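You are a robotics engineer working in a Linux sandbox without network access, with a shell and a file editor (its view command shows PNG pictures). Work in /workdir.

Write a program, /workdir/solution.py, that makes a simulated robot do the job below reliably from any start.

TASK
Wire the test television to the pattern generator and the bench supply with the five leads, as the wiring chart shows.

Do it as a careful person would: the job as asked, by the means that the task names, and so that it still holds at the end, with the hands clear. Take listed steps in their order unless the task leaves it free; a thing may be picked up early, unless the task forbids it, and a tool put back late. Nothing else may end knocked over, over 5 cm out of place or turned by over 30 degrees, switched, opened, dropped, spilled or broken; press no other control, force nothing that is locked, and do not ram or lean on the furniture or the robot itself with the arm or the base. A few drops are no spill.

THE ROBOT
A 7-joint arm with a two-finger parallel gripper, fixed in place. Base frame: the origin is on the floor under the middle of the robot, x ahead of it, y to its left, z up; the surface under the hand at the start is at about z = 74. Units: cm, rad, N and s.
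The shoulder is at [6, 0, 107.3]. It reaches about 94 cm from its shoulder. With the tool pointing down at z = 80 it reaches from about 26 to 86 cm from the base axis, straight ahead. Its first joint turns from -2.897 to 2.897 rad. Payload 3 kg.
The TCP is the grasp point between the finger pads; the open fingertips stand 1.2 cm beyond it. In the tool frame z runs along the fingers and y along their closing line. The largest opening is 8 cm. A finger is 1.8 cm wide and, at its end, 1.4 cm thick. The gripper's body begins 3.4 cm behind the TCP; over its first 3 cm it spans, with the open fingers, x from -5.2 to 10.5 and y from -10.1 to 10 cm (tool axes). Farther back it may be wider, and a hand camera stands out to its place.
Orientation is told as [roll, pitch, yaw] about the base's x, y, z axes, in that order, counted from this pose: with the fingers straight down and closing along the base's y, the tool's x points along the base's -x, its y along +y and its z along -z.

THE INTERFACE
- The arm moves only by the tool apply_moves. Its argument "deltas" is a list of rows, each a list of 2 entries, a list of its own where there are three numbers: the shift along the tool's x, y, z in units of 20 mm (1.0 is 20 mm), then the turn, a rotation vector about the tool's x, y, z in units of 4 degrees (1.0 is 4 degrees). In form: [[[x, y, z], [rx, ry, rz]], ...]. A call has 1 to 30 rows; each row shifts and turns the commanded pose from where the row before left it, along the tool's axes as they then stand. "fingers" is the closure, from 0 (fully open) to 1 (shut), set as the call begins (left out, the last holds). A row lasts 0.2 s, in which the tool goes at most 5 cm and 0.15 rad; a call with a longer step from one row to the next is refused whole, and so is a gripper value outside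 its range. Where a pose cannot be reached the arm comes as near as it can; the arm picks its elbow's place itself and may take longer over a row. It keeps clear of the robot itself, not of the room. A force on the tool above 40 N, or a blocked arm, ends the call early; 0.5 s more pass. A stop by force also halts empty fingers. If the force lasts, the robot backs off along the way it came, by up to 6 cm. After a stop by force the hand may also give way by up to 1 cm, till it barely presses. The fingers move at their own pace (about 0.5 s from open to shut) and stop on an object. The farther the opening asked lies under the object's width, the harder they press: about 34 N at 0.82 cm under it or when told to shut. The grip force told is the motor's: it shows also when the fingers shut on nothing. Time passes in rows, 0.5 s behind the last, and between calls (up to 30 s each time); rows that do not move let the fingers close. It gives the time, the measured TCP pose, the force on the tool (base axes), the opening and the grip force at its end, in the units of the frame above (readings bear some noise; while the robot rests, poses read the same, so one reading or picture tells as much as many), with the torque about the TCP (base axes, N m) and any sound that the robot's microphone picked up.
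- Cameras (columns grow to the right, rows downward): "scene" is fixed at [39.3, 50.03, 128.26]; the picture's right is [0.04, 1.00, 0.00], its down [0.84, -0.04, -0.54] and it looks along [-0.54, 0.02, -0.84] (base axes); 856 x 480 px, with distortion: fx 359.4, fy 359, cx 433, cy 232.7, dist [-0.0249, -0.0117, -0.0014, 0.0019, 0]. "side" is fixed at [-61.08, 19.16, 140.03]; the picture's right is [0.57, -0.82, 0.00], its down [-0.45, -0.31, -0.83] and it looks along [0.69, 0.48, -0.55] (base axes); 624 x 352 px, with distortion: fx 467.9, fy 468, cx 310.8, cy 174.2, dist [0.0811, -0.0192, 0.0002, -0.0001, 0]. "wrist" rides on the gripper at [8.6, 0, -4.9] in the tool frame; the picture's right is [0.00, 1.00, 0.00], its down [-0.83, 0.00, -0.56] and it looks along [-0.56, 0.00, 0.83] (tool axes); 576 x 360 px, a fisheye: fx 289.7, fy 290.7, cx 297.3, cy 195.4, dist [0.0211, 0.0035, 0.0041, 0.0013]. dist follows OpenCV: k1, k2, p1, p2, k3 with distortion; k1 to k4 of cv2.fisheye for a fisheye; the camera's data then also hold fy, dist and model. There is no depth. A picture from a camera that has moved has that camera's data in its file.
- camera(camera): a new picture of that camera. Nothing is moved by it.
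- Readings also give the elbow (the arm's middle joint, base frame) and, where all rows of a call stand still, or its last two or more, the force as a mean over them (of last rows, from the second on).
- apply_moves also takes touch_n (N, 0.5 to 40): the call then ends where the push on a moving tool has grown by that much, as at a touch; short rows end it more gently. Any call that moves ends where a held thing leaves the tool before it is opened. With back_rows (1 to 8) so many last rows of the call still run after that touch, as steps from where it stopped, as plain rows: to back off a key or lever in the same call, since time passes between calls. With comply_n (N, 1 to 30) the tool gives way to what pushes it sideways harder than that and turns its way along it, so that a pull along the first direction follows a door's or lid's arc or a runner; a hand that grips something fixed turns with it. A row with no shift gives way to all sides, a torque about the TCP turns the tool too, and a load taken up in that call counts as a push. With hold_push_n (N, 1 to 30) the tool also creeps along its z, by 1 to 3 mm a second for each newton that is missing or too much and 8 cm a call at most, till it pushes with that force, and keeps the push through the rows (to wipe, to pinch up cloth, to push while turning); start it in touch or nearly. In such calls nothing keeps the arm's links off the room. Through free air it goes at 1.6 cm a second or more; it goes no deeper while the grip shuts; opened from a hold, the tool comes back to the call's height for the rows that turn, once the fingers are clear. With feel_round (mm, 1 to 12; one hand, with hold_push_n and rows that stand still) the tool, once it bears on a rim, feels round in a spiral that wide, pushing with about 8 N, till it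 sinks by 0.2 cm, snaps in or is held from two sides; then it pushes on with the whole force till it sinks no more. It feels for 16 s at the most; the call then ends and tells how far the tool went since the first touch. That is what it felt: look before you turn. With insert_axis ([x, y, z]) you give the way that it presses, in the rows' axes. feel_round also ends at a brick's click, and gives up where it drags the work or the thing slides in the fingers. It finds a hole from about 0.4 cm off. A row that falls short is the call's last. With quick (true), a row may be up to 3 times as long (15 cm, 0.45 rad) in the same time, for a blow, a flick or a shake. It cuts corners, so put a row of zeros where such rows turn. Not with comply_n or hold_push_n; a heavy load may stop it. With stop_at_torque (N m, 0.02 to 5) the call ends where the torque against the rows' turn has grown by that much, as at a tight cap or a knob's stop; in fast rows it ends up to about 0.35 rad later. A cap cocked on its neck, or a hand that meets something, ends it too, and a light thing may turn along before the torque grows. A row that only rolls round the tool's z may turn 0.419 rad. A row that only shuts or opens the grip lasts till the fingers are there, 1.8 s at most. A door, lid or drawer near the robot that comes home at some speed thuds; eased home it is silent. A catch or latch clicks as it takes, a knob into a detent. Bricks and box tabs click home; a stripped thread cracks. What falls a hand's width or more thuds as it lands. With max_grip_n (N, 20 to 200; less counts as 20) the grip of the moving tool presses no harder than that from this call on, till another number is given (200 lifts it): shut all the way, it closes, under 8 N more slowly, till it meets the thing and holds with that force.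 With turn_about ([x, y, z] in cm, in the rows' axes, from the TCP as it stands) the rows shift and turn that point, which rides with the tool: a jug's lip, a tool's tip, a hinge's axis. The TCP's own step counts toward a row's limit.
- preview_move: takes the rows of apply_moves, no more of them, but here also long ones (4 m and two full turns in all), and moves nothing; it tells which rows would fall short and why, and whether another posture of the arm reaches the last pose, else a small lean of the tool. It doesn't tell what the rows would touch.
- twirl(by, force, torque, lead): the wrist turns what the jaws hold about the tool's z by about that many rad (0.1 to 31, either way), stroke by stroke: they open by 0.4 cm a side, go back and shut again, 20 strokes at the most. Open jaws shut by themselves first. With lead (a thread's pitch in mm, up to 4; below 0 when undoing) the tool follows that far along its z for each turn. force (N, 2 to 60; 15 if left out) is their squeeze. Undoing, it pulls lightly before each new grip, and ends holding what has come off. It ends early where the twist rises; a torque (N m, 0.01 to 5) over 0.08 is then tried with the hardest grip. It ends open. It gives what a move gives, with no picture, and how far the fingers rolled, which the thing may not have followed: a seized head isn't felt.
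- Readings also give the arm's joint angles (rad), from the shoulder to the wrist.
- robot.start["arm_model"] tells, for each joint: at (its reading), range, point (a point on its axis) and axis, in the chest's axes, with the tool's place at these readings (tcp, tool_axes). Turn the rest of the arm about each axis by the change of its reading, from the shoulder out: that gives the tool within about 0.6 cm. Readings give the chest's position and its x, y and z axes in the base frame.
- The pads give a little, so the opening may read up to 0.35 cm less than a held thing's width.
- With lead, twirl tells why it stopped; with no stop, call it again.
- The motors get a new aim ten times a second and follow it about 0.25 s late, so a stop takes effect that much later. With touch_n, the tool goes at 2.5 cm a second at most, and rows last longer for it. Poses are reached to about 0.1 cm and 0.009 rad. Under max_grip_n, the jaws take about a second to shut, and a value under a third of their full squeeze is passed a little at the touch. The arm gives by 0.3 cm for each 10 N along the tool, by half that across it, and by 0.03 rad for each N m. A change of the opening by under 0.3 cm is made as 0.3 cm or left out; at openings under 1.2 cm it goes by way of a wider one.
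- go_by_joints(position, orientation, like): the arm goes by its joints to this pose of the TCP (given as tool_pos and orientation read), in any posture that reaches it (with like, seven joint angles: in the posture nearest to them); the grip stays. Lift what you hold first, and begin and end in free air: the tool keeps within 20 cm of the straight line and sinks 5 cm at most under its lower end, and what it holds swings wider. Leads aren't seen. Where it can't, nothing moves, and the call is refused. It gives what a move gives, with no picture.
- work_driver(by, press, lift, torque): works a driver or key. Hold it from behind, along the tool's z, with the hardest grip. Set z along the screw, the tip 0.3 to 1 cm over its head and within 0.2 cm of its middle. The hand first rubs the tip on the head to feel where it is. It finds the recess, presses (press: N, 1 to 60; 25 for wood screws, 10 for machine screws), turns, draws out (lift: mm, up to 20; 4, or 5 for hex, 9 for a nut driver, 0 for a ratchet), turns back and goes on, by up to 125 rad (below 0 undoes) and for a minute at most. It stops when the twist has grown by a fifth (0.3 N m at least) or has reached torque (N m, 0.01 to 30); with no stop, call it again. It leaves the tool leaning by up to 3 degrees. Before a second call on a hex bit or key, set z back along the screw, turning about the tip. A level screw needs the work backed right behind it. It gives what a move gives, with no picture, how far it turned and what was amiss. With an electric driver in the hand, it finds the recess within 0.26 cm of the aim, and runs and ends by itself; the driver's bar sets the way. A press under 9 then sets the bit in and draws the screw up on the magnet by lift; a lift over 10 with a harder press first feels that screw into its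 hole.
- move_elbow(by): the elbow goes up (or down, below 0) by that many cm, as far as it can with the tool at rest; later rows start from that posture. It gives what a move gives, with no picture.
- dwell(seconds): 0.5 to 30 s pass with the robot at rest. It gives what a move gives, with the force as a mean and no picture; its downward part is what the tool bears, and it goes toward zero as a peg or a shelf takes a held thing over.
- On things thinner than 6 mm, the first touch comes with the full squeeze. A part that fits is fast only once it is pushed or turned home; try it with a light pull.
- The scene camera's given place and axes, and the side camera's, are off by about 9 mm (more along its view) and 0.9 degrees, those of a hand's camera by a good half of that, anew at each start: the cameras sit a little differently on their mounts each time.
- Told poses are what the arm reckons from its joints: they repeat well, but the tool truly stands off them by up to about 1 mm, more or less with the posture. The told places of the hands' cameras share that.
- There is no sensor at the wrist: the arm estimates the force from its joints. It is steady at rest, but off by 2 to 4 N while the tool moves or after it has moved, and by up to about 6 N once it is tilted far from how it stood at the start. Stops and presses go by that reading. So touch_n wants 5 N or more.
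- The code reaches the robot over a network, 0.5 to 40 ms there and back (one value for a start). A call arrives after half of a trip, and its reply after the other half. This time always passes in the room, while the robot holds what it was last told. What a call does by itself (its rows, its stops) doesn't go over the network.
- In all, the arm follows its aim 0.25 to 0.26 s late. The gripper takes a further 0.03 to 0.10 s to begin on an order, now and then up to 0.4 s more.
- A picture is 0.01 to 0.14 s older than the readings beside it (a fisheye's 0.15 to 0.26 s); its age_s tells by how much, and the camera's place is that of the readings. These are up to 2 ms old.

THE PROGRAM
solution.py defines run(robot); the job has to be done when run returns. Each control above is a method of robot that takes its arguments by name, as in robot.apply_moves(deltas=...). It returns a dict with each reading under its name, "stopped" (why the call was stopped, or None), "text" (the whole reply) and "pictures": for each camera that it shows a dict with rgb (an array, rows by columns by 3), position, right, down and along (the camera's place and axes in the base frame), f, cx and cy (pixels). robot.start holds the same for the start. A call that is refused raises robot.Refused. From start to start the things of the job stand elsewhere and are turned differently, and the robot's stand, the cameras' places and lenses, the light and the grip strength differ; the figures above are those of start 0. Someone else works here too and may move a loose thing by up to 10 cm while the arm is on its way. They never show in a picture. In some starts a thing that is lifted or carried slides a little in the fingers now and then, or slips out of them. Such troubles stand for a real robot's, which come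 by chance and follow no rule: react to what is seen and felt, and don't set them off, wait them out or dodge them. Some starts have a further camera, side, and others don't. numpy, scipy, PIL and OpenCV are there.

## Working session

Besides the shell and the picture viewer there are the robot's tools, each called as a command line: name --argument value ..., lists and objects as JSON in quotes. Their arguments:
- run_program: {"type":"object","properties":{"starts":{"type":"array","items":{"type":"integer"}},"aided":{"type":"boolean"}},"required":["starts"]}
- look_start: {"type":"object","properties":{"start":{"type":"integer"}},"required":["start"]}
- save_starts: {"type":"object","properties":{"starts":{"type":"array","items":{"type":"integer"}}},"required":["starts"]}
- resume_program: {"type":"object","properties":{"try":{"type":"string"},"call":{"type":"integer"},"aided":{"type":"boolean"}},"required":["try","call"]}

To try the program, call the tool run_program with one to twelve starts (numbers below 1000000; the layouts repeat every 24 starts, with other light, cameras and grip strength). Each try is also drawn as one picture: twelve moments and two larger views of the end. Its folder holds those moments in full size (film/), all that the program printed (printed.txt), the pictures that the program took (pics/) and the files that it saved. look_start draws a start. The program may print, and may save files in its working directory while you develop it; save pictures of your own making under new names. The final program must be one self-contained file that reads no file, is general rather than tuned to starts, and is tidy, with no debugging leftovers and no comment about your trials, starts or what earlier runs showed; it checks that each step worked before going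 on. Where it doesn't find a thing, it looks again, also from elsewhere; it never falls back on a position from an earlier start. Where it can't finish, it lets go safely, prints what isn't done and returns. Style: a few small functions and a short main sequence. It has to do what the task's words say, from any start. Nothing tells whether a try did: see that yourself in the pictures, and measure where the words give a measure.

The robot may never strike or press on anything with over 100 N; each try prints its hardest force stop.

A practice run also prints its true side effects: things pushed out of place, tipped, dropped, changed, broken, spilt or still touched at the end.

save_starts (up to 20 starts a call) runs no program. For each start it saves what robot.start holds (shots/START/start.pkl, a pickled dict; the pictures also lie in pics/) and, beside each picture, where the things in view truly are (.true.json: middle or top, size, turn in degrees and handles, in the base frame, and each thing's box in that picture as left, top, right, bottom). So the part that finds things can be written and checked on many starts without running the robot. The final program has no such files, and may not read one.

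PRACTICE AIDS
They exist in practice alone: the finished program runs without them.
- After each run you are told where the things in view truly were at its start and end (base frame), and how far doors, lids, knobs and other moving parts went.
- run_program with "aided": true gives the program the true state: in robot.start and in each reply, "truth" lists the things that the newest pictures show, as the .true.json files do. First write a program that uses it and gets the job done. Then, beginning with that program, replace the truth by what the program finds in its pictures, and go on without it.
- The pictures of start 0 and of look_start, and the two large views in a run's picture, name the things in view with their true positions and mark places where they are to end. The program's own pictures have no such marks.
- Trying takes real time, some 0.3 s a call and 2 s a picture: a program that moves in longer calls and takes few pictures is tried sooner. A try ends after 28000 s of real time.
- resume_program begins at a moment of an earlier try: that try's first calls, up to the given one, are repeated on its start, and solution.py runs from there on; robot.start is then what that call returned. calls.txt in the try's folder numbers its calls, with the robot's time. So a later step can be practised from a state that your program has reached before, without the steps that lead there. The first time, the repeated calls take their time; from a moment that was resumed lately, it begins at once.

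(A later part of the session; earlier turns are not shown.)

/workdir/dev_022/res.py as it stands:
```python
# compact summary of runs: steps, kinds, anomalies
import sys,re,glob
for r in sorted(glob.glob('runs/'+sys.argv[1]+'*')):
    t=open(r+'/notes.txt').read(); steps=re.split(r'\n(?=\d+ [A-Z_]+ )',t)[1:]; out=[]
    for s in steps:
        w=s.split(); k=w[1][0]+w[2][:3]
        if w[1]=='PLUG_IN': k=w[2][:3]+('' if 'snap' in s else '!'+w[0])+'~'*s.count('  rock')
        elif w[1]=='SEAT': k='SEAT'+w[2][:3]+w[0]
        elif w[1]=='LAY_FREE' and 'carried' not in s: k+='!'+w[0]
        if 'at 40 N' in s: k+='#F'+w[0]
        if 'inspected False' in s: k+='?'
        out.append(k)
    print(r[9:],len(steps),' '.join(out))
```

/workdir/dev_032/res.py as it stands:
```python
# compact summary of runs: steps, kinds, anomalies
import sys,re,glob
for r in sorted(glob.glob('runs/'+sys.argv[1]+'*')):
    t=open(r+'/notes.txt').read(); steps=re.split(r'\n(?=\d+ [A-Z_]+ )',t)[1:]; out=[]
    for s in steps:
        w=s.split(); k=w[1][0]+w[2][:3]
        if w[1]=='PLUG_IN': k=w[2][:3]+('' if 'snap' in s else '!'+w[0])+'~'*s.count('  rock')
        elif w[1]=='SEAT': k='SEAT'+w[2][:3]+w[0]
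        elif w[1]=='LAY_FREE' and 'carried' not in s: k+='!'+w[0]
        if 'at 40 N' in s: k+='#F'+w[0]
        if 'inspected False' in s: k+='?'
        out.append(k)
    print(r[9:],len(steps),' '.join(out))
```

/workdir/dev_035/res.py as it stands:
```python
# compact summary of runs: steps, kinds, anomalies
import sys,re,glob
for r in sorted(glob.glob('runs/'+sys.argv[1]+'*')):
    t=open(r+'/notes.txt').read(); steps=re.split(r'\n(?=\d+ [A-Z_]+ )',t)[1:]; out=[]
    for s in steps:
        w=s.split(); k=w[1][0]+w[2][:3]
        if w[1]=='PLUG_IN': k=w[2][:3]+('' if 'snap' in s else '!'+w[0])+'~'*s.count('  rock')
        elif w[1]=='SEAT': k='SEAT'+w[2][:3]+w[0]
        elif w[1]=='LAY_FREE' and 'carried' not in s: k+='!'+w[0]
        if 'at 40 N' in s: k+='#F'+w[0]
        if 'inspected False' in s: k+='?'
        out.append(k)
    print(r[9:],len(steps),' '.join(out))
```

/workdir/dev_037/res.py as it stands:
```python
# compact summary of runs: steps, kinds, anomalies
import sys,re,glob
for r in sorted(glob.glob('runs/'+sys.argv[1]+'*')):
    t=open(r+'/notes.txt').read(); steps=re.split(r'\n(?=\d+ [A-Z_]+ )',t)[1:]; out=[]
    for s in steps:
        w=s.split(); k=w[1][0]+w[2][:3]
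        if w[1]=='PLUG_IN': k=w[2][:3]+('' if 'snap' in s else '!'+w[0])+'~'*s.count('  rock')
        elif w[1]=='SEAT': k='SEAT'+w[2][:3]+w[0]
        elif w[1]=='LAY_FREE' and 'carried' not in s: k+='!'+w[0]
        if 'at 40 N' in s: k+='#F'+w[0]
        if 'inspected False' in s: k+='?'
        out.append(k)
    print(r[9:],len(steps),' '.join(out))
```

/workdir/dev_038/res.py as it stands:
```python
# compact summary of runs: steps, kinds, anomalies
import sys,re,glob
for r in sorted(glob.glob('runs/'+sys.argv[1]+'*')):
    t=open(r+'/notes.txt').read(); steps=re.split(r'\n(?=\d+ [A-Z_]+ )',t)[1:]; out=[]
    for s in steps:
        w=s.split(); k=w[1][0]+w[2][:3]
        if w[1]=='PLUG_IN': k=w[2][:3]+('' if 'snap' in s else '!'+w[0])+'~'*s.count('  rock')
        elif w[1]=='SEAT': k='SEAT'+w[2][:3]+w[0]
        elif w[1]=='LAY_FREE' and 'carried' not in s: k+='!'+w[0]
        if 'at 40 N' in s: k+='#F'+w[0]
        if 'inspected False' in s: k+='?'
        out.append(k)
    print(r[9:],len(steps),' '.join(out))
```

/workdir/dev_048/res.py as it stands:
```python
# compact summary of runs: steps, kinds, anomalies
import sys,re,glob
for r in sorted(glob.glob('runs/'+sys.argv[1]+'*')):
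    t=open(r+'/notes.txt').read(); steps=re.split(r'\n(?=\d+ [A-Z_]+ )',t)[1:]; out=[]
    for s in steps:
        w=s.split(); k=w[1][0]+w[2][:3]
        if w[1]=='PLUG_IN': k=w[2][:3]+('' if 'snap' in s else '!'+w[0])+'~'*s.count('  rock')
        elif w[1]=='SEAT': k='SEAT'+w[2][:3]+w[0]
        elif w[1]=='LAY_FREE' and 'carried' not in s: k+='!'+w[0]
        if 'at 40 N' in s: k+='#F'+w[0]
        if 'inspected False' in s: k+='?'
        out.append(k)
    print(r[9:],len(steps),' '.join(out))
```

```bash
cd /workdir && ls && ls dev v && wc -l solution.py && cat dev/build.sh dev/stops2.py
```

```text
dev
dev_014
dev_016
dev_022
dev_032
dev_035
dev_037
dev_038
dev_048
pics
runs
shots
solution.py
start0
v
dev:
_res.py
base.py
brief.sh
build.sh
cam.py
ch.py
core.py
core_old.py
dbg.py
e1.py
e10.py
e11.py
e12.py
e13.py
e14.py
e2.py
e3.py
e4.py
e4lib.py
e5.py
e6.py
e7.py
e8.py
e8b.py
e9.py
ev.py
final.py
fk.py
ins.py
job.py
job_009.py
last.sh
lib.py
mkres.sh
mont.py
ov.py
pic.py
pitch.py
plan.py
pre.py
res.py
see.py
skew.py
stops.py
stops2.py
sub.py
t1.py
t10.py
t11.py
t12.py
t13.py
t14.py
t15.py
t16.py
t16a.py
t17.py
t18.py
t19.py
t2.py
t20.py
t21.py
t22.py
t23.py
t24.py
t25.py
t26.py
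t3.py
t4.py
t5.py
t6.py
t7.py
t8.py
t9.py

v:
chart_check.png
close.pkl
close_r.pkl
final_039.py
final_050.py
final_055.py
m.png
pole.png
pole2.png
pole3.png
scene_0.png
scene_12.png
scene_18.png
scene_6.png
side_0.png
side_16.png
side_8.png
t13.pkl
t13b.pkl
1226 solution.py
cd /workdir; cat dev/core.py dev/see.py dev/plan.py dev/job.py dev/dbg.py $1 > solution.py; python -c "import ast;ast.parse(open('solution.py').read())"

import traceback
_read = Arm.read
def _logged(self, reply):
    before = getattr(self, "pose", None)
    _read(self, reply)
    s = reply["stopped"] or ""
    if "passed its limit" in s or "blocked" in s:
        print(reply["clock"], [f.name for f in traceback.extract_stack()[-5:-2]], np.round(before[:3], 1).tolist(), "gap", self.gap, s[:75])
Arm.read = _logged
```

```bash
cd /workdir && cat dev/job.py
```

```text
# ---------------------------------------------------------------- Doing the steps

CARRY = 8.5  # height at which plugs are carried
MOST_STEPS = 60
LEANS = (0, 0.08, -0.08, 0.16, 0.25, 0.33)  # extra tilts of the hand for a plug that binds in its socket


class Job:
    """Does the steps and keeps count of the sockets that are still empty."""

    def __init__(self, arm, bench):
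        self.arm, self.bench = arm, bench
        self.empty = {lead: list(sockets) for lead, sockets in CHART.items()}
        self.tried = []
        self.plan = None
        self.held = 0.0  # the opening when the fingers last shut

    def go(self, place, height, way=FACING, tilt=0.0, **options):
        return self.arm.move(self.bench.pose(place, height, way, tilt), **options)

    def here(self):
        return self.bench.place(self.arm.pose[:3])

    def holding(self):
        return self.arm.gap > self.held - 0.25

    def repeats(self):
        """How often the latest step was tried before."""
        return self.tried.count(self.tried[-1]) - 1 if self.tried else 0

    def rise(self, height):
        self.arm.shift(max(0, TABLE + height - self.arm.aim[2]) * UP)

    def open(self, gap):
        self.arm.move(fingers=float(np.clip(1 - gap / 8, 0, 1)), rest=2)

    def close_in(self, width):
        """Narrows the fingers in small steps, as at full pace they may wedge a plug against the mat; False if they jam."""
        arm = self.arm
        for gap in np.arange(width + 0.3, arm.gap - 0.3, 0.4)[::-1]:
            steady = arm.move(fingers=1 - gap / 8, rest=1)
            note("  step", gap, arm.gap, arm.reply["finger_force"], arm.reply["force"], arm.reply["stopped"] or "")
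            if not steady or arm.reply["force"][2] > 15 or arm.gap > gap + 0.3:
                note("  JAM")
                return False
        return True

    def look_from(self, places, height, tilt):
        self.rise(14)
        views = []
        for place in sorted(places, key=lambda p: abs(p - self.here())):
            if self.arm.twist() > 1.3:
                self.go(-10 + 24j, 32, fingers=0.0)
                self.arm.unwind(self.bench.yaw - 0.2)
            self.go(place, height, tilt=tilt, rest=1, fingers=0.0)
            self.arm.straighten_elbow()
            views.append(self.arm.look())
        return views

    def look_down(self, attempt):
        """Looks down on both halves of the bench, from other places on later attempts."""
        aside = (0, 4 + 3j, -4 + 5j, 6 - 1j, 8j)[attempt % 5]
        views = self.look_from([12 + 12j + aside, -26 + 13j + aside], 34, -0.38)
        self.plan = Plan(self.bench, Mat(self.bench, views), self.empty, self.tried)

    def check_plug(self, plug):
        """Looks at a plug from close by; gives it as it lies now, or None if it is not there."""
        corner = complex(plug.place.real - 8, max(0.4, plug.place.imag - 8))
        near = TopView(self.bench, self.arm.look(), corner, 16 + 16j, plug.height)
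        place, way, score = near.fit(plug.lead, *near.fit(plug.lead, plug.place, plug.way)[:2])
        shift = (place - plug.place) / plug.way
        note("  close", np.round(shift, 2), np.degrees(np.angle(way / plug.way)), score)
        if score < 0.6 or abs(shift) > 1.5:
            return None
        return plug._replace(place=place, way=way) if abs(shift) > 0.5 and score > 0.9 else plug

    def grasp(self, grip, lead, level=False):
        """Comes down gently on a grip and shuts the fingers; True if they hold something of the right size.

        With level, the plug is first held lightly and pressed flat on the mat, in case its cord tips it up."""
        arm, height = self.arm, grip.height + 0.4 * level
        self.go(grip.place, grip.height + 2, grip.way, grip.tilt, step=GENTLY)
        self.go(grip.place, height, grip.way, grip.tilt, step=0.3, touch_n=6)
        st(self, "  down")
        if arm.pose[2] > TABLE + height + 0.3:
            return False
        if self.close_in(WIDTH[lead]):
            if level:
                self.open(WIDTH[lead] - 0.15)
                self.go(grip.place, 1.1, grip.way, grip.tilt, step=0.15, rest=1, touch_n=12)
                st(self, "  level")
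            arm.move(fingers=1.0, rest=4)
            st(self, "  shut")
            self.held = arm.gap
            if 0.9 < arm.gap < 2.4 if grip.opening > 1.5 else 0.1 < arm.gap < 0.5:
                return True
        self.open(grip.opening)
        return False

    def take(self, plug, grip, level=False):
        """Closes the fingers on a plug or its cord; gives the plug as last seen, or None if it is not held."""
        self.go(grip.place, 16, grip.way, grip.tilt, fingers=1 - grip.opening / 8)
        if not self.go(grip.place, CARRY, grip.way, grip.tilt, rest=1):
            return None
        if grip.opening > 1.5:
            seen = self.check_plug(plug)
            if seen is None and self.repeats() % 2 == 0:
                return None
            if seen and seen is not plug:
                spin = seen.way / plug.way
                grip, plug = grip._replace(place=seen.place + (grip.place - plug.place) * spin, way=grip.way * spin), seen
        if not self.grasp(grip, plug.lead, level):
            return None
        return plug._replace(height=RADIUS) if level else plug

    def carry(self, plug, grip, target):
        """Draws a held plug from under what may lie on it and brings it over the target; False if that failed."""
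        back = grip._replace(place=self.here() - 2 * plug.way, height=grip.height + 0.8)
        if self.plan.fits(back):
            self.go(*back[:4], step=GENTLY)
        self.rise(CARRY)
        arrived = self.go(target.place, CARRY, target.way, target.tilt, step=2.5)
        st(self, "  carried")
        return arrived and self.holding()

    def put_down(self):
        """Lowers what is still held to the mat and lets it go."""
        if self.arm.gap > 0.1:
            self.arm.shift((TABLE + 3.5 - self.arm.aim[2]) * UP, step=GENTLY)
            self.arm.shift((TABLE + 1.8 - self.arm.aim[2]) * UP, step=0.3, touch_n=6)
        self.open(self.arm.gap + 1.2)

    def lay_free(self, plug, grip):
        """Moves a plug to a place where it is out of the way and easy to take."""
        target = self.plan.free_spot(plug, grip)
        if self.take(plug, grip):
            note("  target", np.round(target.place, 1), np.degrees(np.angle(target.way)))
            self.carry(plug, grip, target)
            self.put_down()

    def rake(self, plug, grip):
        """Hooks the shut fingers behind a cord or its plug and draws it along."""
        arm, (place, height, way, tilt, stroke) = self.arm, grip
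        pull = -way * np.sign(tilt)
        along = self.bench.spot(pull, 0) - self.bench.origin
        if not self.go(place + 4 * pull, 14, way, tilt, fingers=1.0, rest=1):
            return
        self.go(place + 3 * pull, 6.5, way, tilt, step=GENTLY)
        self.go(place + 0.4 * pull, 3.3, way, tilt, step=GENTLY)
        for above, step in ((1, 0.3), (0.3, 0.3), (0, 0.08)):
            if not self.go(place, height + above, way, tilt, step=step, touch_n=6):
                break
        st(self, "  down")
        if arm.pose[2] < TABLE + 2.7:
            arm.shift(stroke * along, step=0.5, rest=1, touch_n=15)
            st(self, "  raked")
            arm.shift(1.5 * UP - 0.7 * along, step=GENTLY)
        else:
            arm.shift(2 * UP + 2 * along, step=GENTLY)

    def rock(self, socket, tilt):
        """Eases off and tips the hand to a new tilt about the mouth of a socket."""
        arm, mouth = self.arm, self.bench.socket(*socket)
        swing = turn((-tilt - arm.pose[4]) * self.bench.left)
        position = mouth + swing @ (arm.pose[:3] - mouth) - 0.1 * self.bench.ahead
        arm.move(make_pose(position, 0, -tilt, self.bench.yaw), step=0.3, rest=1)

    def push_home(self, socket, place, leans):
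        """Pushes the held plug in, feeling for the hole and rocking it where it binds; True once it snaps in."""
        arm, ahead = self.arm, self.bench.ahead
        arm.heard = ""
        for lean in leans:
            if lean:
                self.rock(socket, GRIP_TILT + lean)
                note("  rock", lean)
            arm.shift(((self.here() - place).imag + 0.3) * ahead, step=0.2, touch_n=6)
            arm.move(rest=4, hold_push_n=26, feel_round=4, insert_axis=(ahead @ tool_axes(arm.aim)).tolist())
            arm.aim = arm.pose
            st(self, "  feel"); note("  short", np.round(self.here() - place, 2))
            if "snap" not in arm.heard and self.holding() and (self.here() - place).imag < 0.7:
                arm.shift(1.2 * ahead, step=0.1, touch_n=28)
                st(self, "  more"); note("  short", np.round(self.here() - place, 2))
            if "snap" in arm.heard or not self.holding() or (self.here() - place).imag < -0.4:
                break
        return "snap" in arm.heard

    def let_go(self):
        self.open(self.arm.gap + 0.9)
        self.arm.shift(5 * UP - 1.5 * self.bench.ahead, step=GENTLY)

    def withdraw(self, spare):
        """Takes a plug that did not go in away from the sockets and lays it down."""
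        if self.here().imag < 7:
            self.arm.shift(-3 * self.bench.ahead, step=GENTLY)
        if self.arm.gap > 0.1:
            self.rise(CARRY)
            self.go(spare.place, CARRY, spare.way, spare.tilt, step=2.5)
        self.put_down()

    def topple(self):
        """Gets a held flat plug off its edge: lets it roll with its cord's twist, and on a repeat brushes over it."""
        arm = self.arm
        arm.shift(2 * UP)
        self.open(3.2)
        if self.repeats() and arm.shift((TABLE + 2.7 - arm.aim[2]) * UP, step=0.3, touch_n=6):
            for by in (3, -6):
                arm.shift(by * tool_axes(arm.aim)[:, 1], step=0.4, touch_n=8)

    def plug_in(self, plug, grip):
        """Takes a plug by its body and pushes it home; lays it down again if it does not snap in."""
        arm, bench, socket = self.arm, self.bench, self.plan.socket_for(plug)
        spare = self.plan.free_spot(plug, grip)
        plug = self.take(plug, grip, level=self.repeats() % 3 > 0)
        if plug is None:
            return
        if arm.gap < WIDTH[plug.lead] - 0.6:
            return self.topple()
        place = bench.mouth(socket) + 1j * (HOME + ((plug.place - self.here()) / plug.way).real)
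        height = bench.socket(*socket)[2] - TABLE + (arm.pose[2] - TABLE - plug.height)
        if abs(arm.gap - WIDTH[plug.lead] + 0.12) < 0.2 and self.carry(plug, grip, grip._replace(place=place + 7j, way=FACING)):
            self.go(place + 1j * (PIN[plug.lead] + 1.5), CARRY, tilt=GRIP_TILT, step=GENTLY)
            ready = arm.settle_at(bench.pose(place + 1j * (PIN[plug.lead] + 0.5), height, tilt=GRIP_TILT))
            st(self, "  pre"); arm.look()  #D
            if ready and self.holding() and self.push_home(socket, place, LEANS):
                self.empty[plug.lead].remove(socket)
                return self.let_go()
        self.withdraw(spare)

    def take_in_socket(self, plug, grip):
        self.rise(14)
        self.go(grip.place + 2j, 14, tilt=GRIP_TILT, fingers=1 - grip.opening / 8)
        return self.grasp(grip, plug.lead)

    def unplug(self, plug, grip):
        """Pulls a plug out of its socket and lays it aside."""
        socket, spare = self.plan.socket_for(plug), self.plan.free_spot(plug, grip)
        if self.take_in_socket(plug, grip):
            self.empty[plug.lead] = [s for s in CHART[plug.lead] if s == socket or s in self.empty[plug.lead]]
            self.withdraw(spare)

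    def seat(self, lead, socket, out):
        """Takes a plug that stands proud of its socket and pushes it home; pulls it out if that failed twice."""
        self.tried.append(("seat", socket))
        plug, grip = in_socket(self.bench, lead, socket, out)
        if self.repeats() % 3 == 2:
            self.unplug(plug, grip)
        elif self.take_in_socket(plug, grip):
            self.push_home(socket, grip.place - 1j * out, LEANS[:3] if self.repeats() else [0])
            self.let_go()

    def inspect(self):
        """Looks straight down on the sockets and pushes home what stands proud; True if all was as counted."""
        views = self.look_from(np.array([15, 0, -16, -27]) - 1j, 15, 0.0)
        as_counted = True
        for lead, sockets in CHART.items():
            out = {s: plug_in_socket(self.bench, views, lead, self.bench.mouth(s) + 1j * HOME) for s in sockets}
            counted, self.empty[lead] = self.empty[lead], [s for s in sockets if out[s] is None]
            as_counted &= counted == self.empty[lead]
            for socket in sockets:
                allowed = min(0.45, 0.11 + 0.15 * self.tried.count(("seat", socket)))
                if out[socket] is not None and (socket in counted or out[socket] > allowed):
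                    note(len(LOG), "SEAT", lead, socket[0], "grip", out[socket])
                    self.seat(lead, socket, out[socket])
                    as_counted = False
        note("  inspected", as_counted)
        return as_counted

    def all_in(self):
        return not any(self.empty.values())

    def do_next_step(self):
        """Looks at the mat and does the most promising step; False if there is none."""
        for attempt in range(5):
            self.look_down(self.repeats() + attempt)
            note("t", self.arm.reply["clock"], " ".join(f"{p.lead[:3]}({p.place.real:.0f},{p.place.imag:.0f}){p.score:.2f}" for p in self.plan.plugs), self.plan.miscounted or "")
            in_doubt = any(("plug_in", s) in self.tried for lead in self.plan.miscounted for s in CHART[lead])
            mark = len(LOG)  #D
            if in_doubt and attempt == 0 and not self.inspect():
                return True
            step = self.plan.choose()
            if step:
                _, action, plug, grip = step  #D
                note(mark, action.upper(), plug.lead, np.round(plug.place, 1), "grip", np.round((grip.place - plug.place) / plug.way, 1), grip.height, grip.tilt, grip.opening)
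                self.tried.append((step.action, self.plan.socket_for(step.plug)))
                getattr(self, step.action)(step.plug, step.grip)
                return True
        return False

    def wire(self):
        """Goes on till a look at the sockets shows every plug home, or nothing is left to try."""
        for _ in range(MOST_STEPS):
            if self.all_in():
                if self.inspect():
                    return
            elif not self.do_next_step():
                return
        print("Not done: the steps ran out before every plug was seen to be home.")

    def finish(self):
        """Lays down what is still held, takes the hand clear and tells what is not done."""
        if self.arm.reply["finger_force"] > 10 and self.arm.gap > 0.1:
            self.withdraw(Grip(self.here().real + 22j, CARRY, FACING, GRIP_TILT, 0))
        self.rise(14)
        self.go(-8 + 20j, 30, rest=2, fingers=0.0)
        for lead, sockets in self.empty.items():
            for box, _ in sockets:
                print(f"Not done: the {lead} lead is not plugged into the {box}.")


def run(robot):
    arm = Arm(robot)
    bench = survey(arm)
    if bench is None:
        print("Not done: the sockets were not found, so no lead is plugged in.")
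        return
    job = Job(arm, bench)
    TRACK.append(job)  #D
    try:
        job.wire()
    except robot.Refused as reason:
        print("Stopped, as a move was refused:", reason)
        arm.aim = arm.pose
    job.finish()
    print("steps", len(job.tried))  #D
```

run_program --starts '[220,172,240,268,245,251]'

```text
start 220: the program ran to its end; ended at 582 s after 350 calls; force stops 0; side effects: none; picture: runs/057_start220/film.png
truly, at the start (base frame, cm): blue power lead middle [11.2, 60.4, 74.3]; blue power plug middle [-14.3, 60.4, 74.7], turned 90.0 degrees; blue power plug middle [36.7, 60.8, 74.7], turned -90.0 degrees; black digital lead middle [6.7, 65.5, 74.3]; black digital plug middle [-18.1, 66.6, 74.6], turned 98.0 degrees; black digital plug middle [30.3, 69.2, 74.6], turned -61.0 degrees; yellow video lead middle [4.0, 51.0, 74.3]; yellow video plug middle [-20.9, 55.7, 74.6], turned 88.0 degrees; yellow video plug middle [29.3, 46.6, 74.6], turned -101.0 degrees; white audio lead middle [18.7, 60.2, 74.6]; white audio plug middle [-5.0, 63.9, 74.7], turned -126.0 degrees; white audio plug middle [43.3, 64.8, 74.6], turned 97.0 degrees; red audio lead middle [5.9, 54.4, 74.4]; red audio plug middle [-19.4, 51.1, 74.6], turned 94.0 degrees; red audio plug middle [31.2, 56.7, 74.6], turned -84.0 degrees; white spacer middle [-28.1, 54.7, 74.6], turned 180.0 degrees
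truly, at the end (base frame, cm): blue power lead middle [1.5, 61.0, 75.8]; blue power plug middle [-14.3, 71.7, 78.5], turned 0.0 degrees; blue power plug middle [16.4, 71.7, 78.5], turned 0.0 degrees; black digital lead middle [8.3, 61.1, 75.9]; black digital plug middle [-6.9, 71.6, 78.5], turned -1.0 degrees; black digital plug middle [23.8, 71.6, 78.5], turned 0.0 degrees; yellow video lead middle [13.5, 59.9, 76.3]; yellow video plug middle [0.5, 71.9, 78.5], turned 0.0 degrees; yellow video plug middle [27.5, 71.9, 78.5], turned 0.0 degrees; white audio lead middle [17.7, 59.8, 76.4]; white audio plug middle [4.2, 71.9, 78.5], turned -180.0 degrees; white audio plug middle [31.2, 71.9, 78.5], turned 180.0 degrees; red audio lead middle [19.4, 60.8, 76.1]; red audio plug middle [7.9, 71.9, 78.5], turned 0.0 degrees; red audio plug middle [34.9, 71.9, 78.5], turned 0.0 degrees
steps 15

start 172: the program ran to its end; ended at 657 s after 390 calls; force stops 0; side effects: none; picture: runs/057_start172/film.png
truly, at the start (base frame, cm): blue power lead middle [11.2, 60.4, 74.3]; blue power plug middle [-14.3, 60.4, 74.7], turned 90.0 degrees; blue power plug middle [36.7, 60.8, 74.7], turned -90.0 degrees; black digital lead middle [6.7, 65.5, 74.3]; black digital plug middle [-18.1, 66.6, 74.6], turned 98.0 degrees; black digital plug middle [30.3, 69.2, 74.6], turned -61.0 degrees; yellow video lead middle [4.0, 51.0, 74.3]; yellow video plug middle [-20.9, 55.7, 74.6], turned 88.0 degrees; yellow video plug middle [29.3, 46.6, 74.6], turned -101.0 degrees; white audio lead middle [18.7, 60.2, 74.6]; white audio plug middle [-5.0, 63.9, 74.7], turned -126.0 degrees; white audio plug middle [43.3, 64.8, 74.6], turned 97.0 degrees; red audio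 lead middle [5.9, 54.4, 74.4]; red audio plug middle [-19.4, 51.1, 74.6], turned 94.0 degrees; red audio plug middle [31.2, 56.7, 74.6], turned -84.0 degrees; white spacer middle [-28.1, 54.7, 74.6], turned 180.0 degrees
truly, at the end (base frame, cm): blue power lead middle [1.4, 61.2, 75.9]; blue power plug middle [-14.3, 71.7, 78.5], turned 0.0 degrees; blue power plug middle [16.4, 71.7, 78.5], turned 0.0 degrees; black digital lead middle [7.2, 61.4, 75.9]; black digital plug middle [-6.9, 71.6, 78.5], turned -1.0 degrees; black digital plug middle [23.8, 71.6, 78.6], turned 0.0 degrees; yellow video lead middle [13.7, 59.9, 76.3]; yellow video plug middle [0.5, 71.9, 78.5], turned 0.0 degrees; yellow video plug middle [27.5, 71.9, 78.5], turned 0.0 degrees; white audio lead middle [17.9, 59.9, 76.5]; white audio plug middle [4.2, 71.9, 78.5], turned 180.0 degrees; white audio plug middle [31.2, 71.9, 78.5], turned 180.0 degrees; red audio lead middle [19.3, 60.7, 76.1]; red audio plug middle [7.9, 71.9, 78.5], turned 0.0 degrees; red audio plug middle [34.9, 71.9, 78.5], turned 0.0 degrees
steps 18

start 240: the program ran to its end; ended at 671 s after 394 calls; force stops 0; side effects: none; picture: runs/057_start240/film.png
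truly, at the start (base frame, cm): blue power lead middle [5.8, 61.7, 74.3]; blue power plug middle [-19.6, 63.2, 74.6], turned 87.0 degrees; blue power plug middle [31.3, 60.5, 74.6], turned -93.0 degrees; black digital lead middle [6.8, 68.3, 74.3]; black digital plug middle [-18.6, 67.3, 74.6], turned 92.0 degrees; black digital plug middle [32.3, 69.3, 74.6], turned -88.0 degrees; yellow video lead middle [12.4, 51.9, 74.3]; yellow video plug middle [-13.3, 51.8, 74.6], turned 89.0 degrees; yellow video plug middle [38.0, 51.9, 74.6], turned -90.0 degrees; white audio lead middle [17.4, 65.4, 74.3]; white audio plug middle [-8.3, 66.0, 74.6], turned 89.0 degrees; white audio plug middle [43.1, 65.0, 74.6], turned -91.0 degrees; red audio lead middle [12.8, 51.4, 74.4]; red audio plug middle [-12.4, 56.8, 74.6], turned 83.0 degrees; red audio plug middle [37.8, 45.4, 74.6], turned -103.0 degrees
truly, at the end (base frame, cm): blue power lead middle [1.2, 61.4, 76.3]; blue power plug middle [-14.3, 71.7, 78.6], turned 0.0 degrees; blue power plug middle [16.4, 71.7, 78.5], turned 0.0 degrees; black digital lead middle [9.0, 60.9, 75.9]; black digital plug middle [-6.9, 71.6, 78.5], turned 0.0 degrees; black digital plug middle [23.8, 71.6, 78.5], turned -1.0 degrees; yellow video lead middle [13.6, 60.5, 75.9]; yellow video plug middle [0.5, 71.9, 78.5], turned 0.0 degrees; yellow video plug middle [27.5, 71.9, 78.5], turned 0.0 degrees; white audio lead middle [17.9, 61.0, 75.7]; white audio plug middle [4.2, 71.9, 78.5], turned 0.0 degrees; white audio plug middle [31.2, 71.9, 78.5], turned 0.0 degrees; red audio lead middle [21.0, 60.1, 76.1]; red audio plug middle [7.9, 71.9, 78.5], turned 0.0 degrees; red audio plug middle [34.9, 71.9, 78.5], turned 0.0 degrees
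steps 17

start 268: the program ran to its end; ended at 739 s after 432 calls; force stops 1, the hardest at 40 N; side effects: none; picture: runs/057_start268/film.png
truly, at the start (base frame, cm): blue power lead middle [11.2, 60.4, 74.3]; blue power plug middle [-14.3, 60.4, 74.7], turned 90.0 degrees; blue power plug middle [36.7, 60.8, 74.7], turned -90.0 degrees; black digital lead middle [6.7, 65.5, 74.3]; black digital plug middle [-18.1, 66.6, 74.6], turned 98.0 degrees; black digital plug middle [30.3, 69.2, 74.6], turned -61.0 degrees; yellow video lead middle [4.0, 51.0, 74.3]; yellow video plug middle [-20.9, 55.7, 74.6], turned 88.0 degrees; yellow video plug middle [29.3, 46.6, 74.6], turned -101.0 degrees; white audio lead middle [18.7, 60.2, 74.6]; white audio plug middle [-5.0, 63.9, 74.7], turned -126.0 degrees; white audio plug middle [43.3, 64.8, 74.6], turned 97.0 degrees; red audio lead middle [5.9, 54.4, 74.4]; red audio plug middle [-19.4, 51.1, 74.6], turned 94.0 degrees; red audio plug middle [31.2, 56.7, 74.6], turned -84.0 degrees; white spacer middle [-28.1, 54.7, 74.6], turned 180.0 degrees
truly, at the end (base frame, cm): blue power lead middle [2.1, 61.1, 75.8]; blue power plug middle [-14.3, 71.7, 78.4], turned 1.0 degrees; blue power plug middle [16.4, 71.7, 78.5], turned 0.0 degrees; black digital lead middle [9.1, 61.3, 75.7]; black digital plug middle [-6.9, 71.6, 78.5], turned 0.0 degrees; black digital plug middle [23.8, 71.6, 78.6], turned 0.0 degrees; yellow video lead middle [11.8, 61.3, 76.3]; yellow video plug middle [0.5, 71.9, 78.5], turned 0.0 degrees; yellow video plug middle [27.5, 71.9, 78.5], turned 0.0 degrees; white audio lead middle [17.2, 59.9, 76.3]; white audio plug middle [4.2, 71.9, 78.5], turned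 180.0 degrees; white audio plug middle [31.2, 71.9, 78.5], turned -179.0 degrees; red audio lead middle [18.6, 61.1, 76.1]; red audio plug middle [7.9, 71.9, 78.5], turned 0.0 degrees; red audio plug middle [34.9, 71.9, 78.5], turned 0.0 degrees
450.7 ['plug_in', 'take', 'grasp'] [28.9, 57.0, 75.8] gap 0.62 stopped in row 1: the force on the tool passed its limit at 40 N (the readi
steps 17

start 245: the program ran to its end; ended at 650 s after 399 calls; force stops 0; side effects: none; picture: runs/057_start245/film.png
truly, at the start (base frame, cm): blue power lead middle [60.5, -16.2, 74.3]; blue power plug middle [60.4, 9.3, 74.6], turned 0.0 degrees; blue power plug middle [60.8, -41.7, 74.6], turned -180.0 degrees; black digital lead middle [68.3, -14.3, 74.3]; black digital plug middle [69.1, 11.1, 74.6], turned -1.0 degrees; black digital plug middle [66.0, -39.7, 74.7], turned 169.0 degrees; yellow video lead middle [50.1, -7.3, 74.3]; yellow video plug middle [49.4, 18.4, 74.6], turned 1.0 degrees; yellow video plug middle [50.8, -33.0, 74.6], turned -179.0 degrees; white audio lead middle [66.0, -24.2, 74.3]; white audio plug middle [63.8, 1.3, 74.6], turned -1.0 degrees; white audio plug middle [71.9, -49.2, 74.6], turned -169.0 degrees; red audio lead middle [55.6, -15.3, 74.3]; red audio plug middle [57.1, 10.4, 74.6], turned -3.0 degrees; red audio plug middle [54.3, -40.9, 74.6], turned 177.0 degrees
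truly, at the end (base frame, cm): blue power lead middle [60.9, -6.1, 76.2]; blue power plug middle [71.7, 9.4, 78.5], turned -90.0 degrees; blue power plug middle [71.7, -21.4, 78.5], turned -90.0 degrees; black digital lead middle [61.1, -14.4, 76.1]; black digital plug middle [71.6, 1.9, 78.5], turned -90.0 degrees; black digital plug middle [71.6, -28.8, 78.5], turned -90.0 degrees; yellow video lead middle [60.7, -20.0, 75.9]; yellow video plug middle [71.9, -5.5, 78.5], turned -90.0 degrees; yellow video plug middle [71.9, -32.5, 78.5], turned -90.0 degrees; white audio lead middle [60.8, -21.4, 75.9]; white audio plug middle [71.9, -9.1, 78.5], turned -91.0 degrees; white audio plug middle [71.9, -36.2, 78.5], turned -90.0 degrees; red audio lead middle [60.3, -25.3, 76.1]; red audio plug middle [71.9, -12.9, 78.5], turned -90.0 degrees; red audio plug middle [71.9, -39.9, 78.5], turned -90.0 degrees
steps 17

start 251: the program ran to its end; ended at 856 s after 471 calls; force stops 0; side effects: none; picture: runs/057_start251/film.png
truly, at the start (base frame, cm): blue power lead middle [44.7, 45.0, 74.3]; blue power plug middle [27.0, 63.4, 74.6], turned 44.0 degrees; blue power plug middle [62.5, 26.9, 74.6], turned -136.0 degrees; black digital lead middle [52.2, 52.0, 74.3]; black digital plug middle [34.3, 70.1, 74.6], turned 45.0 degrees; black digital plug middle [70.1, 34.0, 74.6], turned -135.0 degrees; yellow video lead middle [35.5, 40.2, 74.3]; yellow video plug middle [19.7, 59.2, 74.6], turned 27.0 degrees; yellow video plug middle [54.0, 23.3, 74.6], turned -144.0 degrees; white audio lead middle [64.1, 44.0, 74.3]; white audio plug middle [45.0, 61.3, 74.6], turned 48.0 degrees; white audio plug middle [82.8, 26.4, 74.6], turned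 -135.0 degrees; red audio lead middle [40.7, 33.2, 74.4]; red audio plug middle [28.1, 55.4, 74.6], turned 27.0 degrees; red audio plug middle [57.1, 13.7, 74.6], turned -144.0 degrees
truly, at the end (base frame, cm): blue power lead middle [43.9, 49.4, 75.8]; blue power plug middle [40.5, 67.9, 78.5], turned -45.0 degrees; blue power plug middle [62.3, 46.1, 78.4], turned -45.0 degrees; black digital lead middle [49.0, 43.8, 76.6]; black digital plug middle [45.8, 62.6, 78.6], turned -45.0 degrees; black digital plug middle [67.4, 40.9, 78.5], turned -46.0 degrees; yellow video lead middle [51.9, 40.1, 76.0]; yellow video plug middle [51.2, 57.6, 78.5], turned -45.0 degrees; yellow video plug middle [70.3, 38.5, 78.5], turned -45.0 degrees; white audio lead middle [55.0, 37.2, 75.9]; white audio plug middle [53.8, 54.9, 78.5], turned -45.0 degrees; white audio plug middle [72.9, 35.8, 78.5], turned -45.0 degrees; red audio lead middle [57.4, 34.6, 76.1]; red audio plug middle [56.4, 52.3, 78.5], turned -45.0 degrees; red audio plug middle [75.5, 33.2, 78.5], turned -45.0 degrees
steps 23
```

```bash
cd /workdir; grep -c JAM runs/057_*/notes.txt; python dev/res.py 057; grep -n -B12 -A8 JAM runs/057_*/notes.txt | cut -c1-220 | head -120
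```

```text
runs/057_start172/notes.txt:0
runs/057_start220/notes.txt:0
runs/057_start240/notes.txt:0
runs/057_start245/notes.txt:0
runs/057_start251/notes.txt:0
runs/057_start268/notes.txt:0
start172 18 Rbla Rbla red whi yel Rbla Rbla Rwhi blu bla Lwhi Lbla bla blu yel red whi SEATblu68?
start220 15 Rbla Rbla red whi yel Rbla bla blu Lwhi bla blu red whi yel SEATblu62?
start240 17 Rwhi Lblu Rbla Lblu Rbla blu red yel Lwhi bla whi red yel Lbla whi blu bla
start245 17 Rwhi Rwhi Rbla Rbla yel yel red whi whi Lblu bla blu bla Lred blu red SEATred66?
start251 23 Rbla Rbla Rbla Rbla Lblu Rwhi Lbla Lbla Rwhi Rwhi whi Rwhi Lwhi blu bla whi yel red red blu yel bla SEATblu84?
start268 17 Rbla Rbla red whi yel Rwhi bla yel blu Lwhi blu!48#F48 Lbla bla Lwhi blu red whi
```

```bash
cd /workdir && grep -n "^t \|PLUG_IN\|LAY_FREE\|RAKE\|UNPLUG\|SEAT" runs/057_start268/notes.txt | cut -c1-200; grep -n "^4[0-9][0-9]\.\| 44[0-9]\.\| 45[0-9]\." runs/057_start268/calls.txt | cut -c1-200 | head -40
```

```text
4:t 37.1 blu(19,13)0.99 blu(-32,13)0.99 bla(22,7)0.98 bla(-26,4)0.96 yel(-25,27)0.99 yel(25,18)0.99 whi(9,9)0.99 whi(-39,9)0.98 red(-27,17)0.99 red(23,22)0.99 
6:11 RAKE black (-25.9+4.2j) grip (-3.7+1.1j) 1.5 0.35 5.32
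9:t 62.0 blu(-32,12)0.99 blu(18,13)0.99 bla(-27,11)0.99 bla(23,7)0.98 yel(-25,27)0.99 yel(25,18)0.99 whi(9,10)0.99 whi(-39,9)0.99 red(-27,17)0.99 red(23,22)0.99 
11:13 RAKE black (23.1+6.6j) grip (-4.5-1.2j) 1.5 0.35 2.92
14:t 84.5 blu(-32,12)0.99 blu(18,13)0.99 bla(-27,11)0.97 bla(23,9)0.98 yel(-25,27)0.99 yel(25,18)0.99 whi(9,10)0.99 whi(-39,9)0.98 red(-27,17)0.99 red(23,22)0.99 
16:15 PLUG_IN red (23.4+22.1j) grip (-0.3+0j) 1.62 0.17 2.2
27:t 141.7 blu(-32,12)0.99 blu(19,13)0.99 bla(-27,11)0.98 bla(23,9)0.98 yel(-25,27)0.99 yel(25,18)0.99 whi(9,10)0.99 whi(-39,9)0.98 red(-28,17)0.99 
29:19 PLUG_IN white (9.4+9.9j) grip (-0.3+0j) 1.77 0.17 2.2
38:t 178.6 blu(-33,12)0.99 blu(18,13)0.99 bla(-27,11)0.97 bla(23,9)0.98 yel(-25,27)0.99 yel(25,18)0.99 whi(-40,9)0.99 red(-28,17)0.99 
40:23 PLUG_IN yellow (24.9+17.6j) grip (-0.3+0j) 1.62 0.17 2.2
52:t 236.6 blu(-32,12)0.99 blu(19,13)0.99 bla(-27,11)0.98 bla(23,9)0.98 yel(-26,27)0.99 whi(-39,9)0.99 red(-28,17)0.99 
54:27 RAKE white (-39.3+8.9j) grip (-3.9+1.2j) 1.5 0.35 2.18
57:t 258.6 blu(18,13)0.99 blu(-32,13)0.94 bla(-27,11)0.97 bla(23,9)0.98 yel(-26,27)0.99 whi(-40,12)0.99 red(-28,17)0.99 
59:29 PLUG_IN black (23.4+8.7j) grip (-0.3+2.3j) 1.62 0.17 7.64
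80:t 309.2 blu(18,13)0.99 blu(-33,13)0.96 bla(-28,11)0.97 yel(-26,27)0.99 whi(-40,12)0.99 red(-28,17)0.99 
82:33 PLUG_IN yellow (-26.4+26.7j) grip (-0.3-0j) 1.62 0.17 2.2
91:t 348.2 blu(18,13)0.99 blu(-32,13)0.95 bla(-28,11)0.96 whi(-40,12)0.99 red(-29,17)0.99 
93:37 PLUG_IN blue (18.5+12.8j) grip (-0.3-0j) 1.62 0.17 2.2
102:t 387.5 blu(-25,14)0.98 bla(-29,10)0.98 whi(-40,12)0.99 red(-29,17)0.98 {'blue'}
115:41 LAY_FREE white (-40.1+11.6j) grip (-0.3-0j) 1.62 0.17 2.2
122:t 429.4 blu(-25,14)0.99 bla(-29,10)0.98 whi(-35,24)0.99 red(-29,17)0.95 
124:48 PLUG_IN blue (-25.2+14.3j) grip (-0.3-1.7j) 1.77 0.17 5.68
139:t 461.3 blu(-25,14)0.99 bla(-29,10)0.98 whi(-36,22)0.99 red(-30,16)0.96 {'blue'}
152:51 LAY_FREE black (-28.8+10.3j) grip (-0-0j) 1.65 0 3.75
161:t 505.2 blu(-25,14)0.99 bla(-24,23)0.97 whi(-36,22)0.99 red(-29,16)0.97 
163:58 PLUG_IN black (-24.3+23.1j) grip (-0.3+0j) 1.62 0.17 3.0
173:t 545.0 blu(-25,14)0.99 whi(-36,22)0.99 red(-30,16)0.97 
175:62 LAY_FREE white (-36.3+22.4j) grip (-0.3-0j) 1.62 0.17 2.2
185:t 577.8 blu(-24,13)0.99 whi(-34,25)0.99 red(-29,16)0.99 
187:65 PLUG_IN blue (-24.4+13j) grip (-0.3-2.9j) 1.77 0.17 8
212:t 634.9 whi(-34,24)0.99 red(-29,16)0.99 
214:69 PLUG_IN red (-29.5+16.2j) grip (-0.3-0j) 1.62 0.17 2.2
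224:t 675.5 whi(-36,25)0.99 {'blue'}
237:73 PLUG_IN white (-36.4+24.6j) grip (-0.3+0j) 1.62 0.17 2.2
248:248 440.8 s apply_moves
249:249 441.8 s apply_moves
250:250 442.7 s apply_moves
251:251 444.2 s apply_moves
252:252 445.1 s apply_moves
253:253 446.0 s apply_moves
254:254 447.0 s apply_moves
255:255 447.9 s apply_moves
256:256 448.9 s apply_moves
257:257 449.8 s apply_moves
258:258 450.7 s apply_moves
259:259 452.6 s apply_moves
260:260 454.0 s apply_moves
261:261 457.9 s apply_moves
262:262 457.9 s camera
```

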